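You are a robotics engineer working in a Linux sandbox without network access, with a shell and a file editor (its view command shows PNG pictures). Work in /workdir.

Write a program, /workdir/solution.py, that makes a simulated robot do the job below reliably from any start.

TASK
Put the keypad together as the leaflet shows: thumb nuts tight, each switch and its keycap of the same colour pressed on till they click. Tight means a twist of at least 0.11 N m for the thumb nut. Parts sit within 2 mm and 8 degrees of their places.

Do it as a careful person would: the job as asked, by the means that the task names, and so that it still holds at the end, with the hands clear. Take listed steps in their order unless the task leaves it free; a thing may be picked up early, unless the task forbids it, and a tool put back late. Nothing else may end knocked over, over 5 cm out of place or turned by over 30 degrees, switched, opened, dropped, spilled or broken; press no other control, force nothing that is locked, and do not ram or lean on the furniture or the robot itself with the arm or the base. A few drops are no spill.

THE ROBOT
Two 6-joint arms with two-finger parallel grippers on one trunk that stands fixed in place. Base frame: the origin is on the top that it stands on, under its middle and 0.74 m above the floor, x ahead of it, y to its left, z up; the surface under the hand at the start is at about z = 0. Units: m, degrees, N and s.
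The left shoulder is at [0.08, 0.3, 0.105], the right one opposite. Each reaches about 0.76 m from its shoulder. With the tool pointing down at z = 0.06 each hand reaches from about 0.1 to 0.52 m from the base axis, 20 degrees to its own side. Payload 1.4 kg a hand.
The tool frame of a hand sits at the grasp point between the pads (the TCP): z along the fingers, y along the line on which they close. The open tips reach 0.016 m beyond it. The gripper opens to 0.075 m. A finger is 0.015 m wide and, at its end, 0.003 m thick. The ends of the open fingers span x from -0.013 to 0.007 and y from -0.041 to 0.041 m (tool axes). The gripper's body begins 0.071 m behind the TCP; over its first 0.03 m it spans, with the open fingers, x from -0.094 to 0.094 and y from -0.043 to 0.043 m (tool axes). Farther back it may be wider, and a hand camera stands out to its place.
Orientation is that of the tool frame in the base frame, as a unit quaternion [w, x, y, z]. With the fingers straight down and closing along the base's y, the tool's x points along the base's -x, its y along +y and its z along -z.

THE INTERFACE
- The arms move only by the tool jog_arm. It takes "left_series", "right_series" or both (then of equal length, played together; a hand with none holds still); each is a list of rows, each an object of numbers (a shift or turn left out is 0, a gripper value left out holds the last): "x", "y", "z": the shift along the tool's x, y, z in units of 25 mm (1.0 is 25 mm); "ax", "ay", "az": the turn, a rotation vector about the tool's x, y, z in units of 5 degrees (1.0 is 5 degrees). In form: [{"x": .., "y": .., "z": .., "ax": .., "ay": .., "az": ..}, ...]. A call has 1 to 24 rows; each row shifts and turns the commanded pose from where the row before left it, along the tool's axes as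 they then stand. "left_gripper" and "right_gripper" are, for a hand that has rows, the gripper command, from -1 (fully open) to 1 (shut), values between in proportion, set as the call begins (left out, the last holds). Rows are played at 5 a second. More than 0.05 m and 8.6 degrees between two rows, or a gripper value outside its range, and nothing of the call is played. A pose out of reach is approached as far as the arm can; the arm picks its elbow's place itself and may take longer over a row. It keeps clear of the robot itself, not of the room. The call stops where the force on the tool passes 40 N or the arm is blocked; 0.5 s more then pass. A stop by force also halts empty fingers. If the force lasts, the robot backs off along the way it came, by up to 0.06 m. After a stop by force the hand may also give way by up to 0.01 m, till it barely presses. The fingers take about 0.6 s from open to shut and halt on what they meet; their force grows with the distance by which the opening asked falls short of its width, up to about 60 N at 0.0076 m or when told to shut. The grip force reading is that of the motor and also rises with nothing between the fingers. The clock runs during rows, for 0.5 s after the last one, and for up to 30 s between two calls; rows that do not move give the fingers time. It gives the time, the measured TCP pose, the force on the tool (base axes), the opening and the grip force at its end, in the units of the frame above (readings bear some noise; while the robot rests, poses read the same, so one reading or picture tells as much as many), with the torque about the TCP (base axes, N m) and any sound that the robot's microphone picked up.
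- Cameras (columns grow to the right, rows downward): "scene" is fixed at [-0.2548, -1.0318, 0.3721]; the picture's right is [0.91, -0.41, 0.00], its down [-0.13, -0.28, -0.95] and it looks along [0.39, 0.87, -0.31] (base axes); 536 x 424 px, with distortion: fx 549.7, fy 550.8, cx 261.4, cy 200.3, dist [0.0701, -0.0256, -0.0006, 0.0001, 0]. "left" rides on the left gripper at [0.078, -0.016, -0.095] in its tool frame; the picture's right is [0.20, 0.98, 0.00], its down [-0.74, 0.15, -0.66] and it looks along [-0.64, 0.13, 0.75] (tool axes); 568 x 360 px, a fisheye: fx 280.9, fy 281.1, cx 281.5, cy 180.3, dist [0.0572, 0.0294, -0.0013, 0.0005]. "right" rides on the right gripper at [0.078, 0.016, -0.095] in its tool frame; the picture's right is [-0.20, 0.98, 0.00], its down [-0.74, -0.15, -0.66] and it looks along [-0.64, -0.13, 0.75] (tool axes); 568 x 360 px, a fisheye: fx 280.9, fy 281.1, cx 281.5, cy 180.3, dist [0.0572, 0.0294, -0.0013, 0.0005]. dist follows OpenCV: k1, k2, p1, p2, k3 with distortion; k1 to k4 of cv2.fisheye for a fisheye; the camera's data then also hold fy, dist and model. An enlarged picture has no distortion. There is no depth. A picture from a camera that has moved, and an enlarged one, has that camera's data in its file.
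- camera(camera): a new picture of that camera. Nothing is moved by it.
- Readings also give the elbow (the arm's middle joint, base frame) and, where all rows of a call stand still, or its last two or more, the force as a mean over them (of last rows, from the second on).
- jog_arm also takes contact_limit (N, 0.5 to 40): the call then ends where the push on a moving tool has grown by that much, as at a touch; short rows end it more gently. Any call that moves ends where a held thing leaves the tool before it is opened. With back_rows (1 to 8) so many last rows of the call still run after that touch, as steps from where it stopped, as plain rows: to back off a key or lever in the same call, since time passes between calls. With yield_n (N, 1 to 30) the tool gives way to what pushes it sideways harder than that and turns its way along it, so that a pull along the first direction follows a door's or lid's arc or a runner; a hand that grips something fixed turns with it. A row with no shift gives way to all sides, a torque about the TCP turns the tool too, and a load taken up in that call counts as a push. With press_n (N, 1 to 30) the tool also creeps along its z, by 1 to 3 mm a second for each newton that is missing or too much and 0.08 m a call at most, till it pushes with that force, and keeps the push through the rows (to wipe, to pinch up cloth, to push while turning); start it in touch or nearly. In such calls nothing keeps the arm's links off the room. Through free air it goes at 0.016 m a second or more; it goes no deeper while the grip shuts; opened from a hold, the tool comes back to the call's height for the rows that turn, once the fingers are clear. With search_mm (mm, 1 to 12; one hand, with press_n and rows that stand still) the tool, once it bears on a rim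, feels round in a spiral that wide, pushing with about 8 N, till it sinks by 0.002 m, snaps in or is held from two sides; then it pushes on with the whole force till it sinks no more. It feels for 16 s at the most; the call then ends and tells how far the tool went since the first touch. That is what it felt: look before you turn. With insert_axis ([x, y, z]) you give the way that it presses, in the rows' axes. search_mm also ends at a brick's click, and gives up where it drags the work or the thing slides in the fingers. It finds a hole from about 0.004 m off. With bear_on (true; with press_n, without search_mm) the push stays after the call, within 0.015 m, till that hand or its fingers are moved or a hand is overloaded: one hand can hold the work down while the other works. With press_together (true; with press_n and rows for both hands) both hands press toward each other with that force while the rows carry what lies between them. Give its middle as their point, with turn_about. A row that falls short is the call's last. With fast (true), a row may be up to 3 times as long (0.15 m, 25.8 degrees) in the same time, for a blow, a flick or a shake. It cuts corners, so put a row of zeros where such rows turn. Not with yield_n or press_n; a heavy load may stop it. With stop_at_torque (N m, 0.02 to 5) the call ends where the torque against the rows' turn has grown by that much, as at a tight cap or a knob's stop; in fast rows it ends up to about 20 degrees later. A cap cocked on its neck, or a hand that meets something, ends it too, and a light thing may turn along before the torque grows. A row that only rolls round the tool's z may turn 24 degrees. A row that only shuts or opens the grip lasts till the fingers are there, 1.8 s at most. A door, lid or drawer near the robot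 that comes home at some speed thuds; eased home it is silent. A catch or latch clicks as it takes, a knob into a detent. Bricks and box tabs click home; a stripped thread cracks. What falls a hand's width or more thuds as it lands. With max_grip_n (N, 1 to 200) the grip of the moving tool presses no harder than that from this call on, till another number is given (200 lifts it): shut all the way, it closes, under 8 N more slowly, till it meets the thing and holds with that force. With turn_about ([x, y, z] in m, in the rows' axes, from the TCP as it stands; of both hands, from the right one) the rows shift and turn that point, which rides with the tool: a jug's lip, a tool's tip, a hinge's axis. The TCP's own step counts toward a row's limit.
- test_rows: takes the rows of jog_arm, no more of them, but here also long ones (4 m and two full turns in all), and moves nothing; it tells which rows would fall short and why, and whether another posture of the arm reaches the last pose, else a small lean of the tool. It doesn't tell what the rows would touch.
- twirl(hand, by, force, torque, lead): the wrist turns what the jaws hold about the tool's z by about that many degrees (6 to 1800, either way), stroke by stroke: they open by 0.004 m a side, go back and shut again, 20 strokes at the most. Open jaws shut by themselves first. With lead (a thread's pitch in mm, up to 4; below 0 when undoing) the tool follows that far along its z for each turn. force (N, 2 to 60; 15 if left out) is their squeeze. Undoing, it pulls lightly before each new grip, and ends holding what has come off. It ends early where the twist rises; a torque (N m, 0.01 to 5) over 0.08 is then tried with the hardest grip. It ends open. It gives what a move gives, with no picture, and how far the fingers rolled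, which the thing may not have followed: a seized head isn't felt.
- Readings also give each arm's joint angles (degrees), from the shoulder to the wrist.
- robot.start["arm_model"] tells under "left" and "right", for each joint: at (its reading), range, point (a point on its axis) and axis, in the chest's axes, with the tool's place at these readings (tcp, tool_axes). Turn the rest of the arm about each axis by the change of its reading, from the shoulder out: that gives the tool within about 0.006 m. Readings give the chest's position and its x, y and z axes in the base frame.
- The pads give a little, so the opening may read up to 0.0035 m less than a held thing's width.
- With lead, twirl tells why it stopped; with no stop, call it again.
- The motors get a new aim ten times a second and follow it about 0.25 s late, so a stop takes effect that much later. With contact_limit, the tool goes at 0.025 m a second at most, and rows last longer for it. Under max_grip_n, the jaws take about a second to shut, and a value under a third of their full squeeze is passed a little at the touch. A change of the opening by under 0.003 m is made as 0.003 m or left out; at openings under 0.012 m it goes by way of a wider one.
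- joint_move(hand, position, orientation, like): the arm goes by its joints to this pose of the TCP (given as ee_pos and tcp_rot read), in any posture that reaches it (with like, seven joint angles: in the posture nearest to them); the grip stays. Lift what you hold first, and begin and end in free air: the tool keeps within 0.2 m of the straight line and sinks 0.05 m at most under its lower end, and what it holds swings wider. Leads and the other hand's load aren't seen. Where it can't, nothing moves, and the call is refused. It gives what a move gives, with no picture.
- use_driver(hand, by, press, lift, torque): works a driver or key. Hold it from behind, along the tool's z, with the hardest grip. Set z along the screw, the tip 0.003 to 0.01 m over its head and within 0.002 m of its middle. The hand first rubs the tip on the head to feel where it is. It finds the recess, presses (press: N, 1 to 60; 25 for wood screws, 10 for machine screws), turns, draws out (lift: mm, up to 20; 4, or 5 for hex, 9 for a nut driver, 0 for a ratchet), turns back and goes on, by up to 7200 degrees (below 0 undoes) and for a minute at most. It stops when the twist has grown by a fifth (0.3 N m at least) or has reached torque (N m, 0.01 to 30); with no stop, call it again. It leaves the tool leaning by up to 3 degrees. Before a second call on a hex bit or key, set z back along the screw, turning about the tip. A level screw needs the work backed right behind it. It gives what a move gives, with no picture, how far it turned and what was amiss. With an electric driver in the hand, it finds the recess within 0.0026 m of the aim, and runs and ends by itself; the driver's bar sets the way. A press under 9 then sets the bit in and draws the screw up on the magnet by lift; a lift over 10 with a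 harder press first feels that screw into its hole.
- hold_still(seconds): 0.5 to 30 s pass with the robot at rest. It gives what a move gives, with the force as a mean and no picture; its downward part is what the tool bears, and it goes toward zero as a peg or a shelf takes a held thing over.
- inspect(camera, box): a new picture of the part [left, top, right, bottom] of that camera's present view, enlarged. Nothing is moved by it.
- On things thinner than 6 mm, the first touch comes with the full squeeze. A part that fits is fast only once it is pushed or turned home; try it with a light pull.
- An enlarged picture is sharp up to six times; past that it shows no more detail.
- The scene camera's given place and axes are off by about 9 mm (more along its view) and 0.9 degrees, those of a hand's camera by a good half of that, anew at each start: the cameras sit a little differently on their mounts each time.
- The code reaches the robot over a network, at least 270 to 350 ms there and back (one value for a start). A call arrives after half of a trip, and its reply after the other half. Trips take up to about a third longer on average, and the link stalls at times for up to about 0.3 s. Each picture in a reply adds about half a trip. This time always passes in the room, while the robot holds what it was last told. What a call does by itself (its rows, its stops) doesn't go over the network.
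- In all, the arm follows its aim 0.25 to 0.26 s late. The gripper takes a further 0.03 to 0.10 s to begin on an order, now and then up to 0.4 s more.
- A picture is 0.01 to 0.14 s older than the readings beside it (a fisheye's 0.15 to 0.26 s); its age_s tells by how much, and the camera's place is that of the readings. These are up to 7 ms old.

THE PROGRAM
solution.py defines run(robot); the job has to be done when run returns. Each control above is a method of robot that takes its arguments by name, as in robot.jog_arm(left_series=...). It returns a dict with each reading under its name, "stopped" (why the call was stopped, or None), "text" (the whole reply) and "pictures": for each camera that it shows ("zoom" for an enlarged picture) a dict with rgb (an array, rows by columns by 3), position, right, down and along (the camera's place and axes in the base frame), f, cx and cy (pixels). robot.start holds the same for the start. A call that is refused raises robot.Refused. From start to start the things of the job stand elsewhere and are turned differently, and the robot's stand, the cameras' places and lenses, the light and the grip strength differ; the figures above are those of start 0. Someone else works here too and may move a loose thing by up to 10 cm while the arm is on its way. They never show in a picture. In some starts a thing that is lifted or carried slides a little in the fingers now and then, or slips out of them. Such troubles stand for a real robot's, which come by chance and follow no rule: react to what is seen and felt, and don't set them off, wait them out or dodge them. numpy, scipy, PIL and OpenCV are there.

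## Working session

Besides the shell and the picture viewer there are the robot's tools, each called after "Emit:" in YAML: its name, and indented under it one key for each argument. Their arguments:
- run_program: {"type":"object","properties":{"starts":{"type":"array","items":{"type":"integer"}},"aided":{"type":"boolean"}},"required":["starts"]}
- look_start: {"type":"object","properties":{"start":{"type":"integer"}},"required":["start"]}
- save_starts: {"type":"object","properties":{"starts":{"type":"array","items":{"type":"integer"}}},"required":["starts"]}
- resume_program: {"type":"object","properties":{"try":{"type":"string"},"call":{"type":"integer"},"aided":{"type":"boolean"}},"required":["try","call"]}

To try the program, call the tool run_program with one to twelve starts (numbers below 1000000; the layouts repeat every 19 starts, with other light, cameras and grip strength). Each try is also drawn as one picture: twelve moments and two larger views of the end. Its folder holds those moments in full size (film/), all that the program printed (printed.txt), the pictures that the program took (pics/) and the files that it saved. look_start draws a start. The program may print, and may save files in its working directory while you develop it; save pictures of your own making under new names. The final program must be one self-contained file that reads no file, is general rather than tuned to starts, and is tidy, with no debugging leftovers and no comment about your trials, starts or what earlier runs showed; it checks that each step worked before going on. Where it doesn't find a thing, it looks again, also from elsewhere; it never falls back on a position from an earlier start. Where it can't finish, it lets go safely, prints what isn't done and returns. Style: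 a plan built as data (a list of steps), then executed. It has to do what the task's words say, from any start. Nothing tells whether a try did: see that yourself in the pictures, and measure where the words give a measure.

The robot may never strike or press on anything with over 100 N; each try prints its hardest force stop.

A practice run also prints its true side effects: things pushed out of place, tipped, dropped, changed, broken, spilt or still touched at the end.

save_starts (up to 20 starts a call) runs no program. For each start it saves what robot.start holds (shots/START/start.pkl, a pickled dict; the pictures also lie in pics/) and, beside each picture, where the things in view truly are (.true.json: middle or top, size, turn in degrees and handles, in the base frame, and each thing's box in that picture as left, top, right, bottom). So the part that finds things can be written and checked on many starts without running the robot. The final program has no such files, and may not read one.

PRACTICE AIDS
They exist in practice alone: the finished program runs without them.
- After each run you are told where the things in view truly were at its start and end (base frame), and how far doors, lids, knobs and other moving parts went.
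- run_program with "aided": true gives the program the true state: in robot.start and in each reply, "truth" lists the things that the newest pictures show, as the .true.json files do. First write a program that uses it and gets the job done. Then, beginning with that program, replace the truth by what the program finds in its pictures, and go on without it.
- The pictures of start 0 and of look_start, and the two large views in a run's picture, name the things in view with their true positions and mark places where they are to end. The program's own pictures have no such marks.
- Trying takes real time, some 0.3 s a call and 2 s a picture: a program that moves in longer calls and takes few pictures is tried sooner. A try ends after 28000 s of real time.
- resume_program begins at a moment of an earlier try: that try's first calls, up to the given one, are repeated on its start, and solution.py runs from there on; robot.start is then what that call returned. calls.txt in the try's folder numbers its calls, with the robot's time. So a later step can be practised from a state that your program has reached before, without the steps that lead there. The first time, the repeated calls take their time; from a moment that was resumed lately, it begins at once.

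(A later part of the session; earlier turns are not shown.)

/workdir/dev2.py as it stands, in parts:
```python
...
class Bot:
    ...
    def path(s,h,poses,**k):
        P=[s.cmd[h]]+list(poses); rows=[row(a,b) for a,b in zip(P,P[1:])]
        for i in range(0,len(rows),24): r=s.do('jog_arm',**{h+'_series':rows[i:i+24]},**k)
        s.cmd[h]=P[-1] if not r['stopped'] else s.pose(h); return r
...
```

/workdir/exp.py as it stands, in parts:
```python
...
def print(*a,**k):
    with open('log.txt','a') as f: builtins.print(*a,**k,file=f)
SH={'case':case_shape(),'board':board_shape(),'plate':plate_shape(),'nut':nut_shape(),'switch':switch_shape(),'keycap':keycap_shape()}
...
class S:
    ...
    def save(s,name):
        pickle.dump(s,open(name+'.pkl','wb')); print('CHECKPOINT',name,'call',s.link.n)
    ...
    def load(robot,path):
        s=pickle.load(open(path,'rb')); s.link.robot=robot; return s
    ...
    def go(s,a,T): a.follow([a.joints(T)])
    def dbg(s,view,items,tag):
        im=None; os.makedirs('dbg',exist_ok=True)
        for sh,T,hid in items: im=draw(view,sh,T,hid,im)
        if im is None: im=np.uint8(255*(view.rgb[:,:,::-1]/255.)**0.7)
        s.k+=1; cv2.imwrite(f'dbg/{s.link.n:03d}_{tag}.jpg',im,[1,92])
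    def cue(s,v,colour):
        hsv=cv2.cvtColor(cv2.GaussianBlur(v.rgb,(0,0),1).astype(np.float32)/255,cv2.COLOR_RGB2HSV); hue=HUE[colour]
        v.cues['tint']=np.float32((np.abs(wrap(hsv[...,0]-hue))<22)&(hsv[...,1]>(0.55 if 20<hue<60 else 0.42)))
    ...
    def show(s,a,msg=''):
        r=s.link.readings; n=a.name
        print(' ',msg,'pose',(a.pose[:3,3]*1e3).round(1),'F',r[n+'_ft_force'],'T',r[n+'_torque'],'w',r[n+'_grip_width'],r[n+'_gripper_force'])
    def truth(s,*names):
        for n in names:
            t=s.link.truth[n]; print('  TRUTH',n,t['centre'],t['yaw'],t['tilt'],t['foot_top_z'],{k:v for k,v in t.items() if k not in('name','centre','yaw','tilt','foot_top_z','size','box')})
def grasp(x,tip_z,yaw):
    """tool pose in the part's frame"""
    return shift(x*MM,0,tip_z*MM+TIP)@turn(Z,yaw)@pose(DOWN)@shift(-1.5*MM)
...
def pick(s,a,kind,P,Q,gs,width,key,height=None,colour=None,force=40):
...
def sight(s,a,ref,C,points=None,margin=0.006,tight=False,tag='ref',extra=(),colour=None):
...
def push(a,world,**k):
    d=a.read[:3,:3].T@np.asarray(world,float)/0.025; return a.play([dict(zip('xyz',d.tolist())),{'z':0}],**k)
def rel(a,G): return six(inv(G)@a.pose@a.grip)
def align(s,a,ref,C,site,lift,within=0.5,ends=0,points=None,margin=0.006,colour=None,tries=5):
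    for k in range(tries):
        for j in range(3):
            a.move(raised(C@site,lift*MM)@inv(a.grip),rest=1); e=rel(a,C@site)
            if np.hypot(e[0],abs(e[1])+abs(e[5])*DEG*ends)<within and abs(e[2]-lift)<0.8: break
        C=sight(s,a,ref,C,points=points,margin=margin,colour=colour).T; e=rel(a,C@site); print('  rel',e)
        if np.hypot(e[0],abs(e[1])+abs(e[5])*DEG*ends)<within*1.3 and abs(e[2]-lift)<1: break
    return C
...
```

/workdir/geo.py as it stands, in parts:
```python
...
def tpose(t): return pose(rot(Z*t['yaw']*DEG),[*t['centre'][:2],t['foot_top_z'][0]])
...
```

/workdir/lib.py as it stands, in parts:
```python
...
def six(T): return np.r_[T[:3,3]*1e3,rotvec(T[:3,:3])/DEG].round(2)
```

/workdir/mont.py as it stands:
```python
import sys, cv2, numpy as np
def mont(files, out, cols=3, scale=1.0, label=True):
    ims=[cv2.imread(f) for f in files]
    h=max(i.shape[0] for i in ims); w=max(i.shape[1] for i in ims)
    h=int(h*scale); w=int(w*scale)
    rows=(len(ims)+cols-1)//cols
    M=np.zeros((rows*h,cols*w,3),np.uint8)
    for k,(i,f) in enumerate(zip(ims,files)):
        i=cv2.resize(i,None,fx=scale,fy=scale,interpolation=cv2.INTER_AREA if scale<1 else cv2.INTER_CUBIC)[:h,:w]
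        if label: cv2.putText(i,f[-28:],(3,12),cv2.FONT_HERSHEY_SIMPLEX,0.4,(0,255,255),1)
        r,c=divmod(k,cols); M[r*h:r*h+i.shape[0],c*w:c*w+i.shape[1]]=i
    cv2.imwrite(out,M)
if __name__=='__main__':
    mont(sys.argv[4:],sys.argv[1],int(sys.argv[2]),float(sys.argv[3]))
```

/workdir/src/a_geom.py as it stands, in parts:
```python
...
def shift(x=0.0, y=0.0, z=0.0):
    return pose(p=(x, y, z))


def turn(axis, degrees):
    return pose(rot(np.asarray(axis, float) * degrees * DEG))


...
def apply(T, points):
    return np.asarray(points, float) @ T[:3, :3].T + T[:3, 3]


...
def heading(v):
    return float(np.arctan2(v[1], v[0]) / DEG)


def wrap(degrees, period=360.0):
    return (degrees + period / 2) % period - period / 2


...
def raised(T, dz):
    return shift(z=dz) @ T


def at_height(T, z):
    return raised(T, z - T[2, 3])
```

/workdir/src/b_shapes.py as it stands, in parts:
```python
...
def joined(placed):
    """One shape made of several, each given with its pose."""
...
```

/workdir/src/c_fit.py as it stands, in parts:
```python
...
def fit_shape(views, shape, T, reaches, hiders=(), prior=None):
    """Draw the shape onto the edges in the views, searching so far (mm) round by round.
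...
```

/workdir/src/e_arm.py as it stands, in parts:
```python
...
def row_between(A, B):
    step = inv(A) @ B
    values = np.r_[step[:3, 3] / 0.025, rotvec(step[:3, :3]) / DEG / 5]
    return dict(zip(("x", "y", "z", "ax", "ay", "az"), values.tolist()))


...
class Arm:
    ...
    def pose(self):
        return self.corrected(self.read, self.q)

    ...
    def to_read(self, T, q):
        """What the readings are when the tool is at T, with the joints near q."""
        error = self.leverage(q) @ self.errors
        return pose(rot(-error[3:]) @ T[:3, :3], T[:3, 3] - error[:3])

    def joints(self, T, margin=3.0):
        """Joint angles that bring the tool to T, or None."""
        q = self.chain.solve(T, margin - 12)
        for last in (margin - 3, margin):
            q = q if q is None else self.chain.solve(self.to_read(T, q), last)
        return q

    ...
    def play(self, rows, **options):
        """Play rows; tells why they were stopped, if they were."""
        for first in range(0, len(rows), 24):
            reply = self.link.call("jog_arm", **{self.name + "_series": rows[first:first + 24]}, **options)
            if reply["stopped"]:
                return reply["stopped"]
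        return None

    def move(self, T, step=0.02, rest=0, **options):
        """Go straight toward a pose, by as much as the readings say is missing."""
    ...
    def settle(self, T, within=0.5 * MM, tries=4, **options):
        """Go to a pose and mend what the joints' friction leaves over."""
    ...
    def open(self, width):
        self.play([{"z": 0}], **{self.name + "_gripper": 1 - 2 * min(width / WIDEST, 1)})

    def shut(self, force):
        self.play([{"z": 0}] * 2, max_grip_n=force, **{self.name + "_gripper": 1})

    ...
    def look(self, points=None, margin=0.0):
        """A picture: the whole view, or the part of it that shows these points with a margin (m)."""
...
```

```bash
cd /workdir && cp solution.py x_boardplate.py && cat >> exp.py <<'E'
def sweep(a,N,hand,angles,**k):
    Ts=[N@turn(Z,t)@hand for t in angles]; P=[a.to_read(T,a.joints(T,-3)) for T in Ts]
    return a.play([row_between(*p) for p in zip(P,P[1:])],**k)
E
cat > solution.py <<'E'
import sys; sys.path.insert(0,'/workdir')
from exp import *
from exp import print
def run(robot):
    s=S.load(robot,'/workdir/runs/017_start2/c7.pkl'); case=SH['case']; C=s.C; a=s.L; tr=s.link.truth
    ref=joined([(case,np.eye(4)),(SH['plate'],shift(z=18*MM))]); site=shift(-86*MM,0,22*MM)
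    hand=inv(a.grip); N=pose(rot(Z*heading((a.pose@a.grip)[:3,0])*DEG),(a.pose@a.grip)[:3,3]); hand=grasp(0,4,heading(-(inv(N)@a.pose)[:3,0]))
    ok=[t for t in range(-200,201,8) if a.joints(N@turn(Z,t)@hand,8) is not None]; print(ok)
    lo,hi=-80,80; a.part=None; t=0
    for k in range(16):
        a.shut(15); s.show(a,'shut')
        if k==0: push(a,-2*MM*Z)
        stop=sweep(a,N,hand,np.arange(t,lo-1,-8),stop_at_torque=0.15); s.show(a,'turned'); e=six(inv(N@hand)@a.pose); print('   ',e)
        t=wrap(heading((inv(N)@a.pose@inv(hand))[:3,0])); a.open(0.028)
        sweep(a,N,hand,np.linspace(t,hi,int((hi-t)/8)+2)); t=hi
        a.move(N@turn(Z,t)@hand,rest=1)
        if k%2==0 or stop:
            v=a.look(apply(C,ref.corners),0.006); s.cue(v,'brass')
            f=fit_shape([v],ref,C,(3,2,1,0.5),v.hiders+[(SH['nut'],N)]); g=fit_shape([v],SH['nut'],pose(N[:3,:3],apply(f.T,(-86*MM,0,N[2,3]-C[2,3]))),(2,1,0.5),v.hiders,(N,(.01,)*3,(.1,.1,.1)))
            s.dbg(v,[(ref,f.T,v.hiders),(SH['nut'],g.T,v.hiders)],'tw'); C=f.T; print(k,'case',round(f.score,2),six(C),'nut',round(g.score,2),six(inv(C)@g.T)[:3], [(t_['centre'],t_['yaw']) for n,t_ in tr.items() if n=='nut3'])
            N=pose(N[:3,:3],g.T[:3,3]); a.move(N@turn(Z,t)@hand,rest=1)
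        if stop: break
    s.C=C; s.N=N; s.hand=hand; s.t=t; s.save('c8')
E
```

```text
(no output)
```

Emit:
resume_program:
  try: "runs/017_start2"
  call: 147
  aided: true

```text
start 2: the program ran to its end; ended at 484 s after 97 calls; force stops 0; side effects: none; picture: runs/018_start2/film.png
truly, at the start (base frame, m): keypad case middle [0.3, 0.07, 0.015], turned -90.0 degrees; circuit board middle [0.397, 0.344, 0.013], turned -95.0 degrees; switch plate middle [0.347, -0.177, 0.016], turned -92.0 degrees; thumb nut middle [0.249, 0.201, 0.006], turned -30.0 degrees; thumb nut middle [0.364, -0.013, 0.006], turned -152.0 degrees; orange switch middle [0.449, 0.172, 0.008], turned -173.0 degrees; yellow switch middle [0.159, 0.279, 0.006], turned -13.0 degrees; green switch middle [0.39, 0.436, 0.014], turned -4.0 degrees; blue switch middle [0.29, 0.214, 0.008], turned -134.0 degrees; purple switch middle [0.107, 0.112, 0.008], turned -5.0 degrees; red keycap middle [0.432, -0.024, 0.006], turned 157.0 degrees; orange keycap middle [0.338, -0.312, 0.006], turned 57.0 degrees; yellow keycap middle [0.244, 0.037, 0.006], turned -173.0 degrees; green keycap middle [0.202, -0.254, 0.012], turned -58.0 degrees; blue keycap middle [0.132, -0.122, 0.01], turned 120.0 degrees; purple keycap middle [0.166, -0.017, 0.006], turned 84.0 degrees
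truly, at the end (base frame, m): keypad case middle [0.3, 0.07, 0.015], turned -90.0 degrees; circuit board middle [0.302, 0.07, 0.014], turned -90.0 degrees; switch plate middle [0.3, 0.07, 0.02], turned -90.0 degrees; thumb nut middle [0.3, 0.156, 0.028], turned -35.0 degrees; thumb nut middle [0.364, -0.013, 0.006], turned -152.0 degrees; orange switch middle [0.449, 0.172, 0.008], turned -173.0 degrees; yellow switch middle [0.159, 0.279, 0.006], turned -13.0 degrees; green switch middle [0.39, 0.436, 0.014], turned -4.0 degrees; blue switch middle [0.29, 0.214, 0.008], turned -134.0 degrees; purple switch middle [0.107, 0.112, 0.008], turned -5.0 degrees; red keycap middle [0.432, -0.024, 0.006], turned 157.0 degrees; orange keycap middle [0.338, -0.312, 0.006], turned 57.0 degrees; yellow keycap middle [0.244, 0.037, 0.006], turned -173.0 degrees; green keycap middle [0.202, -0.254, 0.012], turned -58.0 degrees; blue keycap middle [0.132, -0.122, 0.01], turned 120.0 degrees; purple keycap middle [0.166, -0.017, 0.006], turned 84.0 degrees
```

```bash
cd /workdir && cut -c1-230 runs/018_start2/log.txt
```

```text
[-120, -112, -104, -96, -88, -80, -72, -64, -56, -48, -40, -32, -24, -16, -8, 0, 8, 16, 24, 32, 40, 48, 56, 64, 72, 80, 88, 96, 104, 112]
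  shut pose [300.9 154.7  47.5] F [-0.7, 0.5, 1.9] T [-0.05, -0.04, -0.01] w 0.017 15.8
  turned pose [301.4 153.7  47. ] F [3.5, -3.3, 2.7] T [0.0, 0.06, 0.05] w 0.017 16.2
    [-0.86 -0.7  -0.28  0.8  -0.24 80.01]
0 case 0.79 [299.22  68.77  -0.43  -0.68   0.14 -90.79] nut 0.82 [-85.4   -0.76  27.4 ] [([0.3, 0.156, 0.032], -113.0)]
  shut pose [300.8 156.   46.3] F [0.7, -0.4, -0.2] T [0.0, 0.03, 0.03] w 0.0165 13.3
  turned pose [299.9 152.3  46.1] F [-0.1, 0.5, 0.7] T [-0.02, -0.08, 0.06] w 0.0163 11.4
    [ 0.5  -1.72  0.37 -0.03 -0.03 79.52]
  shut pose [300.6 155.6  46.7] F [1.6, 0.0, 0.7] T [0.06, 0.02, 0.01] w 0.0173 14.0
  turned pose [300.2 153.3  46.2] F [1.6, -1.7, 2.3] T [0.0, -0.06, 0.06] w 0.0173 14.5
    [ 0.69 -0.79  0.25 -0.33 -0.2  79.36]
2 case 0.78 [299.24  68.33  -0.05  -0.83   0.75 -90.5 ] nut 0.82 [-85.8   -0.67  26.21] [([0.3, 0.156, 0.032], -64.0)]
  shut pose [300.6 155.5  47. ] F [0.1, -0.2, -0.7] T [0.0, 0.04, 0.0] w 0.0163 13.2
  turned pose [300.8 153.5  46.6] F [2.1, -1.5, 0.6] T [-0.01, 0.04, 0.09] w 0.0163 13.1
    [ 0.3  -0.03 -0.53 -0.3  -0.09 79.11]
  shut pose [300.6 155.4  45.8] F [0.0, 0.7, -0.5] T [-0.02, 0.01, 0.03] w 0.0173 13.8
  turned pose [300.9 153.1  45.6] F [3.5, -1.9, 0.5] T [-0.03, 0.02, 0.06] w 0.0173 13.7
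    [-0.03 -0.41  0.47 -0.3  -0.09 79.27]
4 case 0.79 [299.33  68.22  -0.41  -0.64   0.65 -90.53] nut 0.8 [-86.3   -0.35  24.88] [([0.3, 0.156, 0.031], -19.0)]
  shut pose [301.  155.9  45.7] F [-1.4, 0.3, 0.5] T [0.0, -0.05, -0.02] w 0.0163 13.1
  turned pose [300.6 152.6  45.2] F [-1.8, 2.0, -0.9] T [-0.09, -0.05, 0.08] w 0.0163 12.7
    [ 0.18 -1.51 -0.69  0.39  0.11 79.11]
  shut pose [300.8 156.1  44.6] F [-0.6, -1.0, 0.1] T [0.0, -0.02, 0.03] w 0.0173 14.6
  turned pose [300.2 153.2  44.6] F [2.4, -2.3, 0.6] T [0.03, 0.0, 0.04] w 0.0173 14.1
    [ 0.78 -1.12 -0.13 -0.13 -0.39 79.27]
6 case 0.79 [298.96  68.42  -0.23  -0.75   0.86 -90.57] nut 0.82 [-85.55  -0.82  25.04] [([0.3, 0.156, 0.03], 26.0)]
  shut pose [300.8 155.8  44.9] F [-0.7, 0.3, -0.9] T [0.01, 0.02, 0.0] w 0.0163 12.5
  turned pose [300.5 152.8  44.4] F [1.9, -1.6, 1.2] T [0.03, 0.05, 0.05] w 0.0163 12.9
    [-0.02 -0.51  0.51 -0.15  0.   79.11]
  shut pose [300.1 154.8  45.3] F [0.2, 0.3, 1.0] T [0.06, 0.05, 0.0] w 0.0173 12.6
  turned pose [300.8 153.9  45.1] F [2.3, -1.4, -0.2] T [0.07, 0.03, 0.07] w 0.0173 12.1
    [ 0.23  0.59 -0.19 -0.12  0.12 79.27]
8 case 0.79 [299.19  68.37  -0.    -0.84   0.8  -90.5 ] nut 0.8 [-86.5   -0.31  23.2 ] [([0.3, 0.156, 0.029], 71.0)]
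  shut pose [300.6 156.2  42.4] F [-0.1, 0.1, 0.1] T [-0.01, -0.08, -0.02] w 0.0163 13.4
  turned pose [301.  154.   41.9] F [-2.7, 0.7, 0.5] T [-0.01, -0.17, 0.07] w 0.0163 12.9
    [ 0.29 -0.32  1.24 -0.18 -0.63 79.11]
  shut pose [301.1 156.3  43. ] F [-1.5, -0.1, -0.5] T [0.02, -0.08, -0.03] w 0.0173 13.9
  turned pose [300.7 153.3  42.8] F [0.1, 0.0, -0.1] T [0.02, -0.08, 0.05] w 0.0173 14.5
    [ 0.21 -1.1   0.36  0.15 -0.33 79.37]
10 case 0.78 [299.14  68.05  -0.07  -0.65   0.52 -90.59] nut 0.79 [-85.4   -0.84  23.94] [([0.3, 0.156, 0.029], 117.0)]
  shut pose [301.2 155.7  44.5] F [-3.8, 2.0, -0.5] T [-0.03, -0.05, 0.0] w 0.0163 13.8
  turned pose [301.1 153.   44.3] F [1.5, -1.9, 0.3] T [0.11, -0.01, 0.06] w 0.0163 13.1
    [-0.14  0.3  -0.53  0.27  0.14 79.11]
  shut pose [300.2 154.8  43.4] F [-2.7, -0.7, 0.0] T [0.03, 0.03, 0.0] w 0.0173 13.9
  turned pose [301.3 154.1  43.4] F [1.0, 0.6, 0.1] T [-0.06, 0.09, -0.01] w 0.0173 13.6
    [ 0.21  1.36  0.36 -0.33  0.3  79.11]
12 case 0.79 [299.24  68.32  -0.26  -0.51   0.48 -90.61] nut 0.79 [-86.44  -0.28  22.  ] [([0.3, 0.156, 0.028], 162.0)]
  shut pose [300.6 155.3  42.2] F [-0.1, 0.3, -0.1] T [-0.04, -0.07, 0.01] w 0.0163 14.8
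  turned pose [301.2 153.7  41.9] F [2.6, -2.2, 1.0] T [-0.02, 0.14, 0.05] w 0.0163 14.5
    [ 0.08 -0.44 -0.2  -0.33 -0.2  79.43]
  shut pose [300.7 155.4  41.8] F [0.8, -0.8, 0.3] T [0.01, 0.0, -0.05] w 0.0173 13.8
  turned pose [300.8 153.4  42. ] F [2.4, -1.5, 0.6] T [0.01, 0.07, 0.09] w 0.0165 10.8
    [ 0.27 -0.89 -0.28 -0.21 -0.24 78.95]
14 case 0.78 [299.35  68.19  -0.23  -0.39   0.4  -90.71] nut 0.8 [-85.9   -0.56  22.22] [([0.3, 0.156, 0.028], -33.0)]
  shut pose [301.1 155.8  42. ] F [0.0, 0.4, 0.7] T [0.0, -0.02, 0.0] w 0.0173 9.3
  turned pose [300.7 152.8  42.1] F [2.3, -2.1, 1.0] T [0.03, -0.01, 0.1] w 0.0165 11.7
    [ 0.27 -0.79 -0.11 -0.66 -0.5  78.95]
CHECKPOINT c8 call 244
```

```bash
cd /workdir && cat > solution.py <<'E'
import sys; sys.path.insert(0,'/workdir')
from exp import *
from exp import print
def run(robot):
    s=S.load(robot,'/workdir/runs/018_start2/c8.pkl'); case=SH['case']; C=s.C; a=s.L; tr=s.link.truth; N,hand,t=s.N,s.hand,s.t
    ref=joined([(case,np.eye(4)),(SH['plate'],shift(z=18*MM))])
    a.shut(200); s.show(a,'shut')
    for k in range(16):
        sweep(a,N,hand,[t,t-2,t-4]); t-=4; r=s.link.readings
        line=f"{t} roll {wrap(heading((inv(N)@a.pose@inv(hand))[:3,0])):.1f} F {r['left_ft_force']} T {r['left_torque']} g {r['left_gripper_force']} w {r['left_grip_width']}"
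        if k%2: a.look(N[:3,3],0.06); line+=str([(t_['yaw']) for n,t_ in tr.items() if n in('nut3','keypad case')])
        print(line)
E
```

```text
(no output)
```

Emit:
resume_program:
  try: "runs/018_start2"
  call: 244
  aided: true

```text
start 2: the program ran to its end; ended at 510 s after 25 calls; force stops 0; side effects: keys nut0 is still touched; picture: runs/019_start2/film.png
truly, at the start (base frame, m): keypad case middle [0.3, 0.07, 0.015], turned -90.0 degrees; circuit board middle [0.397, 0.344, 0.013], turned -95.0 degrees; switch plate middle [0.347, -0.177, 0.016], turned -92.0 degrees; thumb nut middle [0.249, 0.201, 0.006], turned -30.0 degrees; thumb nut middle [0.364, -0.013, 0.006], turned -152.0 degrees; orange switch middle [0.449, 0.172, 0.008], turned -173.0 degrees; yellow switch middle [0.159, 0.279, 0.006], turned -13.0 degrees; green switch middle [0.39, 0.436, 0.014], turned -4.0 degrees; blue switch middle [0.29, 0.214, 0.008], turned -134.0 degrees; purple switch middle [0.107, 0.112, 0.008], turned -5.0 degrees; red keycap middle [0.432, -0.024, 0.006], turned 157.0 degrees; orange keycap middle [0.338, -0.312, 0.006], turned 57.0 degrees; yellow keycap middle [0.244, 0.037, 0.006], turned -173.0 degrees; green keycap middle [0.202, -0.254, 0.012], turned -58.0 degrees; blue keycap middle [0.132, -0.122, 0.01], turned 120.0 degrees; purple keycap middle [0.166, -0.017, 0.006], turned 84.0 degrees
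truly, at the end (base frame, m): keypad case middle [0.299, 0.07, 0.015], turned -91.0 degrees; circuit board middle [0.301, 0.071, 0.014], turned -91.0 degrees; switch plate middle [0.299, 0.071, 0.02], turned -91.0 degrees; thumb nut middle [0.301, 0.156, 0.028], turned -72.0 degrees; thumb nut middle [0.364, -0.013, 0.006], turned -152.0 degrees; orange switch middle [0.449, 0.172, 0.008], turned -173.0 degrees; yellow switch middle [0.159, 0.279, 0.006], turned -13.0 degrees; green switch middle [0.39, 0.436, 0.014], turned -4.0 degrees; blue switch middle [0.29, 0.214, 0.008], turned -134.0 degrees; purple switch middle [0.107, 0.112, 0.008], turned -5.0 degrees; red keycap middle [0.432, -0.024, 0.006], turned 157.0 degrees; orange keycap middle [0.338, -0.312, 0.006], turned 57.0 degrees; yellow keycap middle [0.244, 0.037, 0.006], turned -173.0 degrees; green keycap middle [0.202, -0.254, 0.012], turned -58.0 degrees; blue keycap middle [0.132, -0.122, 0.01], turned 120.0 degrees; purple keycap middle [0.166, -0.017, 0.006], turned 84.0 degrees
```

```bash
cd /workdir && cut -c1-230 runs/019_start2/log.txt
```

```text
  shut pose [300.8 155.2  41.9] F [-0.5, -0.4, -0.5] T [-0.04, -0.12, 0.04] w 0.0168 51.9
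76 roll 77.7 F [-2.2, 0.4, 0.5] T [-0.07, -0.12, 0.12] g 52.6 w 0.0168
72 roll 73.9 F [-1.3, -0.6, -0.7] T [0.01, -0.03, 0.14] g 51.8 w 0.0168[-90.0, -41.0]
68 roll 70.0 F [-2.2, 0.5, 0.0] T [0.01, -0.07, 0.16] g 52.3 w 0.0165
64 roll 65.3 F [-1.5, -0.1, 0.1] T [0.11, 0.1, 0.1] g 52.2 w 0.0165[-90.0, -41.0]
60 roll 61.4 F [-0.5, 1.0, -0.5] T [0.06, 0.06, 0.01] g 52.2 w 0.016
56 roll 57.1 F [-3.4, 0.3, 0.3] T [0.06, -0.03, 0.04] g 51.6 w 0.0158[-90.0, -41.0]
52 roll 54.1 F [-2.4, 1.0, -0.7] T [-0.03, 0.0, 0.18] g 51.8 w 0.0155
48 roll 50.6 F [-1.1, -0.5, 0.7] T [0.27, 0.05, 0.15] g 52.2 w 0.0155[-90.0, -44.0]
44 roll 46.7 F [-1.4, 1.2, 0.5] T [0.04, 0.16, 0.2] g 52.2 w 0.0155
40 roll 43.1 F [-0.9, -0.3, -1.0] T [0.05, 0.14, 0.26] g 52.0 w 0.0155[-90.0, -51.0]
36 roll 39.3 F [0.9, -1.1, 0.0] T [0.16, 0.05, 0.24] g 52.0 w 0.0158
32 roll 35.4 F [-3.2, 1.8, 0.4] T [0.24, -0.04, 0.35] g 52.4 w 0.0158[-90.0, -58.0]
28 roll 31.3 F [-1.7, 0.8, 1.2] T [-0.03, 0.06, 0.35] g 52.4 w 0.0158
24 roll 27.7 F [0.1, 0.8, -0.9] T [0.26, 0.05, 0.37] g 52.4 w 0.0158[-90.0, -65.0]
20 roll 23.8 F [-0.5, -0.4, -0.8] T [0.3, 0.03, 0.42] g 51.7 w 0.0158
16 roll 20.0 F [0.3, -0.6, 0.5] T [0.26, -0.01, 0.39] g 52.2 w 0.0158[-91.0, -72.0]
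```

```bash
cd /workdir && cat > solution.py <<'E'
import sys; sys.path.insert(0,'/workdir')
from exp import *
from exp import print
def run(robot):
    s=S.load(robot,'/workdir/runs/018_start2/c8.pkl'); case=SH['case']; C=s.C; a=s.L; tr=s.link.truth
    ref=joined([(case,np.eye(4)),(SH['plate'],shift(z=18*MM)),(SH['nut'],shift(-86*MM,0,22*MM))])
    a.move(raised(a.pose,0.04)); a.open(0.075)
    for kind,z,tip,lift,w in (('switch',17.5,4.5,7,0.016),('keycap',29,1.5,7,0.018)):
        P=tpose(tr['purple '+kind]); site=shift(HOLES[5]*MM,0,z*MM)
        def good(k):
            try: return -abs(a.joints(P@turn(Z,90*k)@grasp(0,tip,180))[5])
            except TypeError: return -1e3
        P=P@turn(Z,90*max(range(4),key=good))
        g=pick(s,a,kind,P,C@site,[grasp(0,tip,180)],w,kind,height=0,colour='purple',force=30)
        a.move(at_height(a.pose,0.075)); s.go(a,raised(C@site,0.025)@inv(a.grip))
        C=sight(s,a,ref,C,colour='purple').T; C=align(s,a,ref,C,site,lift,colour='purple',tries=3); s.C=C; s.save('c_'+kind)
        for k in range(14):
            push(a,-(1.5 if k<7 else 3)*MM*Z); print('  push',rel(a,C@site),s.link.readings['left_ft_force'])
            if s.link.readings['left_ft_force'][2]>22: break
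        v=a.look(apply(C@site,(0,0,0.008)),0.025); s.dbg(v,[],'in'); s.truth('purple '+kind)
        a.open(w+0.008); a.part=None; a.move(raised(C@site,0.045)@g); a.move(raised(C@site,0.03)@g); a.open(0.05)
        v=a.look(apply(C@site,(0,0,0.008)),0.025); s.dbg(v,[],'out'); s.truth('purple '+kind)
        a.shut(30); top=16.2 if kind=='switch' else 11.7; G=C@site@grasp(0,top,180); a.settle(raised(G,0.005))
        r=a.play([{'z':0}]*15,press_n=20); print('  pressed',six(inv(G)@a.pose),s.link.readings['left_ft_force'])
        v=a.look(apply(C@site,(0,0,0.008)),0.025); s.dbg(v,[],'press'); s.truth('purple '+kind)
        a.move(raised(a.pose,0.03)); a.move(raised(C@site,0.03)@g); a.open(0.075)
        v=a.look(apply(C@site,(0,0,0.008)),0.025); s.dbg(v,[],'end'); s.truth('purple '+kind)
        ref=joined([(ref,np.eye(4)),(SH[kind],site)])
    s.save('c9')
E
```

```text
(no output)
```

Emit:
resume_program:
  try: "runs/018_start2"
  call: 244
  aided: true

```text
start 2: the program crashed; ended at 487 s after 2 calls; force stops 0; side effects: none; picture: runs/020_start2/film.png
truly, at the start (base frame, m): keypad case middle [0.3, 0.07, 0.015], turned -90.0 degrees; circuit board middle [0.397, 0.344, 0.013], turned -95.0 degrees; switch plate middle [0.347, -0.177, 0.016], turned -92.0 degrees; thumb nut middle [0.249, 0.201, 0.006], turned -30.0 degrees; thumb nut middle [0.364, -0.013, 0.006], turned -152.0 degrees; orange switch middle [0.449, 0.172, 0.008], turned -173.0 degrees; yellow switch middle [0.159, 0.279, 0.006], turned -13.0 degrees; green switch middle [0.39, 0.436, 0.014], turned -4.0 degrees; blue switch middle [0.29, 0.214, 0.008], turned -134.0 degrees; purple switch middle [0.107, 0.112, 0.008], turned -5.0 degrees; red keycap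 middle [0.432, -0.024, 0.006], turned 157.0 degrees; orange keycap middle [0.338, -0.312, 0.006], turned 57.0 degrees; yellow keycap middle [0.244, 0.037, 0.006], turned -173.0 degrees; green keycap middle [0.202, -0.254, 0.012], turned -58.0 degrees; blue keycap middle [0.132, -0.122, 0.01], turned 120.0 degrees; purple keycap middle [0.166, -0.017, 0.006], turned 84.0 degrees
truly, at the end (base frame, m): keypad case middle [0.3, 0.07, 0.015], turned -90.0 degrees; circuit board middle [0.302, 0.07, 0.014], turned -90.0 degrees; switch plate middle [0.3, 0.07, 0.02], turned -90.0 degrees; thumb nut middle [0.3, 0.156, 0.028], turned -35.0 degrees; thumb nut middle [0.364, -0.013, 0.006], turned -152.0 degrees; red switch middle [0.119, 0.365, 0.008], turned -171.0 degrees; orange switch middle [0.449, 0.172, 0.008], turned -173.0 degrees; yellow switch middle [0.159, 0.279, 0.006], turned -13.0 degrees; green switch middle [0.39, 0.436, 0.014], turned -4.0 degrees; blue switch middle [0.29, 0.214, 0.008], turned -134.0 degrees; purple switch middle [0.107, 0.112, 0.008], turned -5.0 degrees; red keycap middle [0.432, -0.024, 0.006], turned 157.0 degrees; orange keycap middle [0.338, -0.312, 0.006], turned 57.0 degrees; yellow keycap middle [0.244, 0.037, 0.006], turned -173.0 degrees; green keycap middle [0.202, -0.254, 0.012], turned -58.0 degrees; blue keycap middle [0.132, -0.122, 0.01], turned 120.0 degrees
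Traceback (most recent call last):
  File "solution.py", line 14, in run
    g=pick(s,a,kind,P,C@site,[grasp(0,tip,180)],w,kind,height=0,colour='purple',force=30)
  File "/workdir/exp.py", line 68, in pick
    sh=SH[kind]; g=choose(a,P,Q,gs); a.open(0.075)
                   ~~~~~~^^^^^^^^^^
  File "/workdir/exp.py", line 66, in choose
    g=max(gs,key=slack); assert slack(g)>-1e3; return g
                                ^^^^^^^^^^^^^
AssertionError
```

```bash
cd /workdir && grep -v -E "^  err|(down|up) pose" runs/020_start2/log.txt | cut -c1-200;  python3 mont.py v/a.png 4 0.6 $(ls runs/020_start2/dbg/*{_in,_out,_press,_end}.jpg | sort)
```

```text
grep: runs/020_start2/log.txt: No such file or directory
ls: cannot access 'runs/020_start2/dbg/*_in.jpg': No such file or directory
ls: cannot access 'runs/020_start2/dbg/*_out.jpg': No such file or directory
ls: cannot access 'runs/020_start2/dbg/*_press.jpg': No such file or directory
ls: cannot access 'runs/020_start2/dbg/*_end.jpg': No such file or directory
Traceback (most recent call last):
  File "/workdir/mont.py", line 14, in <module>
    mont(sys.argv[4:],sys.argv[1],int(sys.argv[2]),float(sys.argv[3]))
    ~~~~^^^^^^^^^^^^^^^^^^^^^^^^^^^^^^^^^^^^^^^^^^^^^^^^^^^^^^^^^^^^^^
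  File "/workdir/mont.py", line 4, in mont
    h=max(i.shape[0] for i in ims); w=max(i.shape[1] for i in ims)
ValueError: max() iterable argument is empty
```

View /workdir/v/a.png

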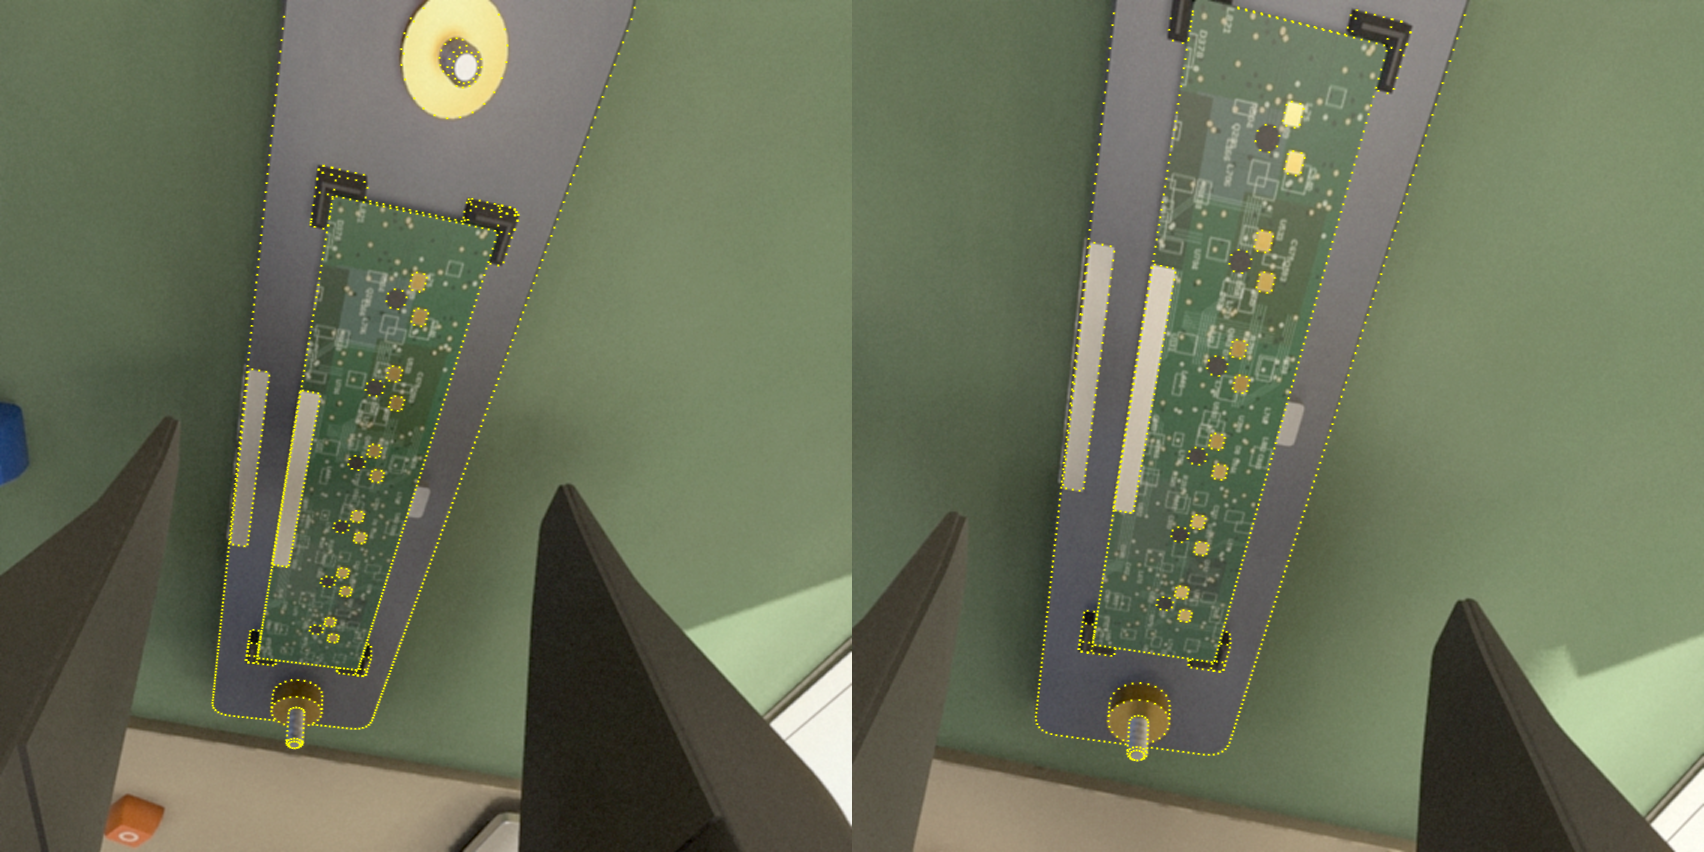

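```bash
cd /workdir && sed -i 's/grasp(0,tip,180)/grasp(0,tip,0)/g; s/grasp(0,top,180)/grasp(0,top,0)/' solution.py
```

```text
(no output)
```

Emit:
resume_program:
  try: "runs/018_start2"
  call: 244
  aided: true

```text
start 2: the program ran to its end; ended at 636 s after 114 calls; force stops 0; side effects: none; picture: runs/021_start2/film.png
truly, at the start (base frame, m): keypad case middle [0.3, 0.07, 0.015], turned -90.0 degrees; circuit board middle [0.397, 0.344, 0.013], turned -95.0 degrees; switch plate middle [0.347, -0.177, 0.016], turned -92.0 degrees; thumb nut middle [0.249, 0.201, 0.006], turned -30.0 degrees; thumb nut middle [0.364, -0.013, 0.006], turned -152.0 degrees; orange switch middle [0.449, 0.172, 0.008], turned -173.0 degrees; yellow switch middle [0.159, 0.279, 0.006], turned -13.0 degrees; green switch middle [0.39, 0.436, 0.014], turned -4.0 degrees; blue switch middle [0.29, 0.214, 0.008], turned -134.0 degrees; purple switch middle [0.107, 0.112, 0.008], turned -5.0 degrees; red keycap middle [0.432, -0.024, 0.006], turned 157.0 degrees; orange keycap middle [0.338, -0.312, 0.006], turned 57.0 degrees; yellow keycap middle [0.244, 0.037, 0.006], turned -173.0 degrees; green keycap middle [0.202, -0.254, 0.012], turned -58.0 degrees; blue keycap middle [0.132, -0.122, 0.01], turned 120.0 degrees; purple keycap middle [0.166, -0.017, 0.006], turned 84.0 degrees
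truly, at the end (base frame, m): keypad case middle [0.3, 0.07, 0.015], turned -90.0 degrees; circuit board middle [0.302, 0.07, 0.014], turned -90.0 degrees; switch plate middle [0.3, 0.07, 0.02], turned -90.0 degrees; thumb nut middle [0.3, 0.156, 0.028], turned -35.0 degrees; thumb nut middle [0.364, -0.013, 0.006], turned -152.0 degrees; red switch middle [0.119, 0.365, 0.008], turned -171.0 degrees; orange switch middle [0.449, 0.172, 0.008], turned -173.0 degrees; yellow switch middle [0.159, 0.279, 0.006], turned -13.0 degrees; green switch middle [0.39, 0.436, 0.014], turned -4.0 degrees; blue switch middle [0.29, 0.214, 0.008], turned -134.0 degrees; purple switch middle [0.3, 0.023, 0.026], turned 0.0 degrees; red keycap middle [0.432, -0.024, 0.006], turned 157.0 degrees; orange keycap middle [0.338, -0.312, 0.006], turned 57.0 degrees; yellow keycap middle [0.244, 0.037, 0.006], turned -173.0 degrees; green keycap middle [0.202, -0.254, 0.012], turned -58.0 degrees; blue keycap middle [0.132, -0.122, 0.01], turned 120.0 degrees
```

```bash
cd /workdir && grep -v -E "^  err|(down|up) pose" runs/021_start2/log.txt | cut -c1-200;  python3 mont.py v/a.png 4 0.6 $(ls runs/021_start2/dbg/*{_in,_out,_press,_end}.jpg | sort)
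```

```text
 find switch 0.79 [108.44 111.8    0.14  -0.16  -0.34 -95.66] [-0.23 -0.   -0.48]
 pre 0.78 [108.41 111.67   0.07  -0.06  -0.21 -95.52]
  shut pose [108.5 109.7  19.9] F [0.7, -1.6, 1.1] T [0.04, 0.0, 0.01] w 0.0145 28.3
 held 0.56 [ 0.47  0.05 -0.83 -0.35  1.48 -0.34]
 sight 0.66 n582 dC [ 2.12  2.64 -0.73 -0.07  0.01  0.27] held 0.71 [-0.01 -0.03  0.03  0.04 -0.09  0.03] creep 0.0
 sight 0.69 n523 dC [ 0.34  0.21  0.73  0.27 -0.5  -0.16] held 0.69 [ 0.   -0.01  0.02  0.04 -0.03  0.03] creep 0.0
  rel [-0.32 -0.71  3.99 -0.03  0.24  0.14]
 sight 0.69 n531 dC [-0.15  0.09  0.13  0.27 -0.14  0.06] held 0.70 [-0.    0.03  0.01  0.04 -0.02  0.01] creep 0.0
  rel [ 0.53 -0.11  7.47 -0.34  0.13 -0.07]
CHECKPOINT c_switch call 271
  push [ 0.78  0.39  7.37 -0.34 -0.03 -0.07] [-0.4, -1.4, 1.3]
  push [ 0.44  0.21  5.48 -0.34 -0.03 -0.07] [-0.7, 0.6, -0.5]
  push [ 0.99  0.81  4.68 -0.1  -0.27 -0.07] [0.5, -1.1, 0.3]
  push [ 1.34  0.79  4.38 -0.18 -0.19 -0.15] [-1.0, -0.4, 0.4]
  push [ 1.67  1.36  3.57 -0.02 -0.35 -0.15] [-0.1, -1.6, 1.1]
  push [ 2.27  0.51  3.55  0.15 -0.34 -0.23] [2.4, -3.7, 1.8]
  push [ 1.54  1.23  3.29  0.23 -0.58 -0.16] [1.1, -1.3, 2.8]
  push [ 1.87  0.87  3.28  0.31 -0.66 -0.16] [0.7, -1.7, 3.5]
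  push [ 1.76  0.87  3.08  0.31 -0.66 -0.16] [1.6, -0.9, 5.9]
  push [ 1.66  1.17  3.    0.31 -0.66 -0.16] [1.5, -3.3, 7.7]
  push [ 1.58  1.18  2.81  0.39 -0.74 -0.16] [3.0, -3.5, 9.6]
  push [ 1.87  1.1   2.81  0.71 -1.06 -0.16] [1.2, -1.8, 9.8]
  push [ 1.77  1.19  2.72  0.71 -1.06 -0.16] [1.1, -2.0, 11.5]
  push [ 2.07  0.95  2.63  0.87 -1.37 -0.24] [2.6, -3.2, 12.1]
  TRUTH purple switch [0.301, 0.018, 0.03] 0.0 3 [0.021, 0.038] {}
  TRUTH purple switch [0.301, 0.023, 0.027] 0.0 21 [0.017, 0.038] {}
  pressed [ 0.14  0.31 -0.43 -2.21 -1.41  0.29] [-0.3, -0.7, 19.1]
  TRUTH purple switch [0.301, 0.023, 0.027] 0.0 21 [0.017, 0.038] {}
  TRUTH purple switch [0.301, 0.023, 0.027] 0.0 20 [0.017, 0.038] {}
 find keycap 0.87 [168.13 -17.48   0.13  -0.06   0.12 -96.7 ] [-0.28  0.01 -0.51]
 pre 0.86 [168.29 -17.32  -0.23  -0.14   0.21 -96.75]
  shut pose [168.5 -19.2  17. ] F [-0.5, 1.0, 1.1] T [-0.01, -0.01, 0.02] w 0.017 30.9
 held 0.81 [ 0.71  0.26 -0.03  0.12  0.23  0.43]
 sight 0.57 n887 dC [-0.56  0.15 -0.64 -0.6   0.16  0.07] held 0.88 [-0.15 -0.08  0.12 -0.02  0.03 -0.02] creep 0.0
 sight 0.66 n655 dC [ 0.53  0.07  0.19  0.08 -0.22 -0.11] held 0.86 [-0.08 -0.01  0.06  0.03  0.04 -0.07] creep 0.0
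  rel [-1.24 -0.89  5.92 -0.24  0.27 -0.07]
 sight 0.66 n685 dC [-0.35  0.07  0.2  -0.03  0.14  0.04] held 0.86 [-0.05  0.    0.07  0.01  0.02 -0.03] creep 0.0
  rel [-0.23  0.25  6.13 -0.35 -0.34  0.1 ]
CHECKPOINT c_keycap call 327
  push [-0.21  0.18  5.93 -0.27 -0.42  0.09] [0.6, -2.4, 1.4]
  push [-0.31  0.38  5.84 -0.27 -0.42  0.09] [0.7, -2.2, 0.4]
  push [-0.65  0.07  4.84 -0.35 -0.34  0.18] [-0.3, -0.6, 2.0]
  push [-0.64  0.2   4.74 -0.27 -0.42  0.17] [0.6, -2.3, 1.1]
  push [-2.67 -0.59  1.96 -0.43 -0.11  0.18] [-0.5, -0.4, 0.3]
  push [-2.57 -0.59  1.86 -0.43 -0.11  0.18] [0.0, 1.3, 0.9]
  push [-2.67 -0.59  1.56 -0.43 -0.11  0.18] [0.3, 0.2, 1.9]
  push [-2.48 -0.83  1.46 -0.27 -0.1   0.18] [0.7, -1.2, 3.4]
  push [-2.53 -0.67  1.27 -0.03 -0.34  0.18] [0.8, -0.7, 5.4]
  push [-2.34 -0.72  1.08  0.13 -0.34  0.17] [1.0, -1.4, 7.6]
  push [-2.33 -0.31  0.8   0.21 -0.42  0.17] [1.1, -2.2, 9.3]
  push [-2.2  -0.32  0.71  0.54 -0.58  0.17] [0.4, -0.5, 8.2]
  push [-2.14 -0.49  0.5   0.62 -0.82  0.17] [0.2, -0.7, 10.0]
  push [-2.4  -0.19  0.33  0.62 -0.66  0.17] [-0.1, -1.9, 12.7]
  TRUTH purple keycap [0.166, -0.017, 0.006] 84.0 0 [0.0, 0.012] {}
  TRUTH purple keycap [0.166, -0.017, 0.006] 84.0 0 [0.0, 0.012] {}
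  pressed [-0.53  3.89  1.58 -3.05 -1.57  0.08] [-0.6, -0.7, 18.0]
  TRUTH purple keycap [0.166, -0.017, 0.006] 84.0 0 [0.0, 0.012] {}
  TRUTH purple keycap [0.166, -0.017, 0.006] 84.0 0 [0.0, 0.012] {}
CHECKPOINT c9 call 358
```

View /workdir/v/a.png

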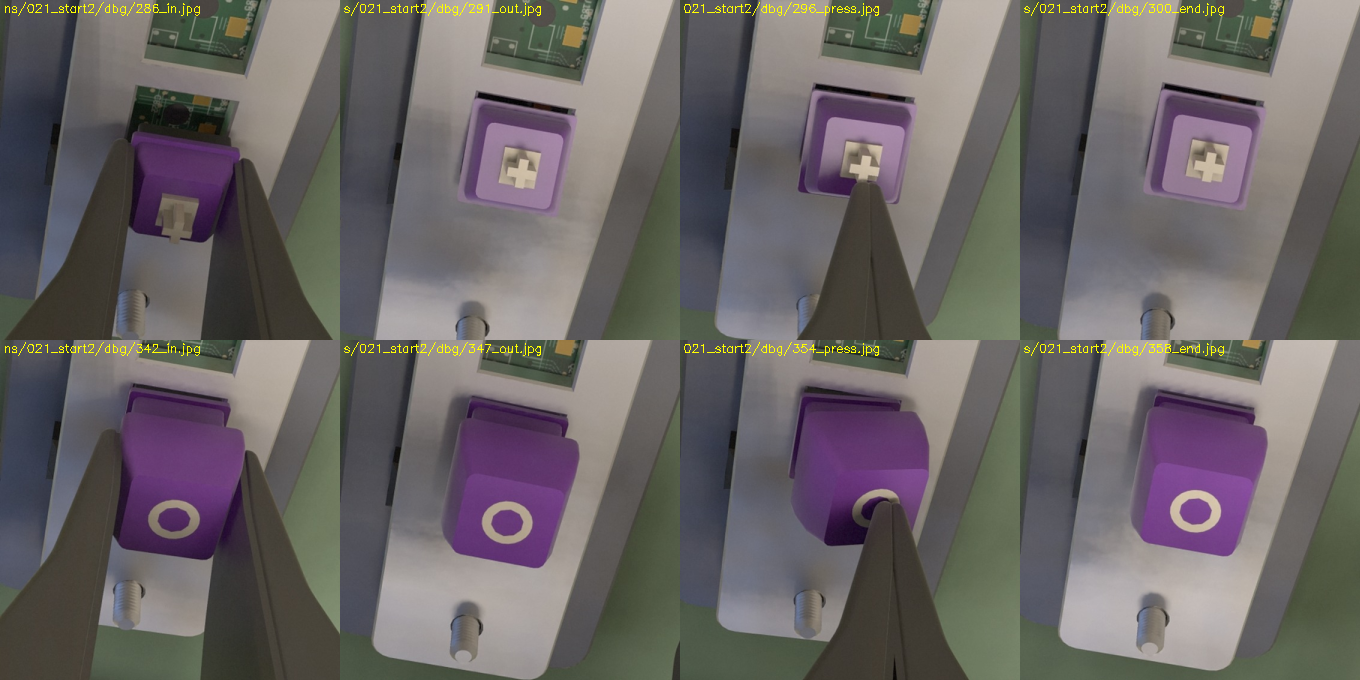

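```bash
cd /workdir && python3 mont.py v/a.png 2 1 $(ls runs/021_start2/dbg/*_ref.jpg | sort | sed -n '1p;3p')
```

```text
(no output)
```

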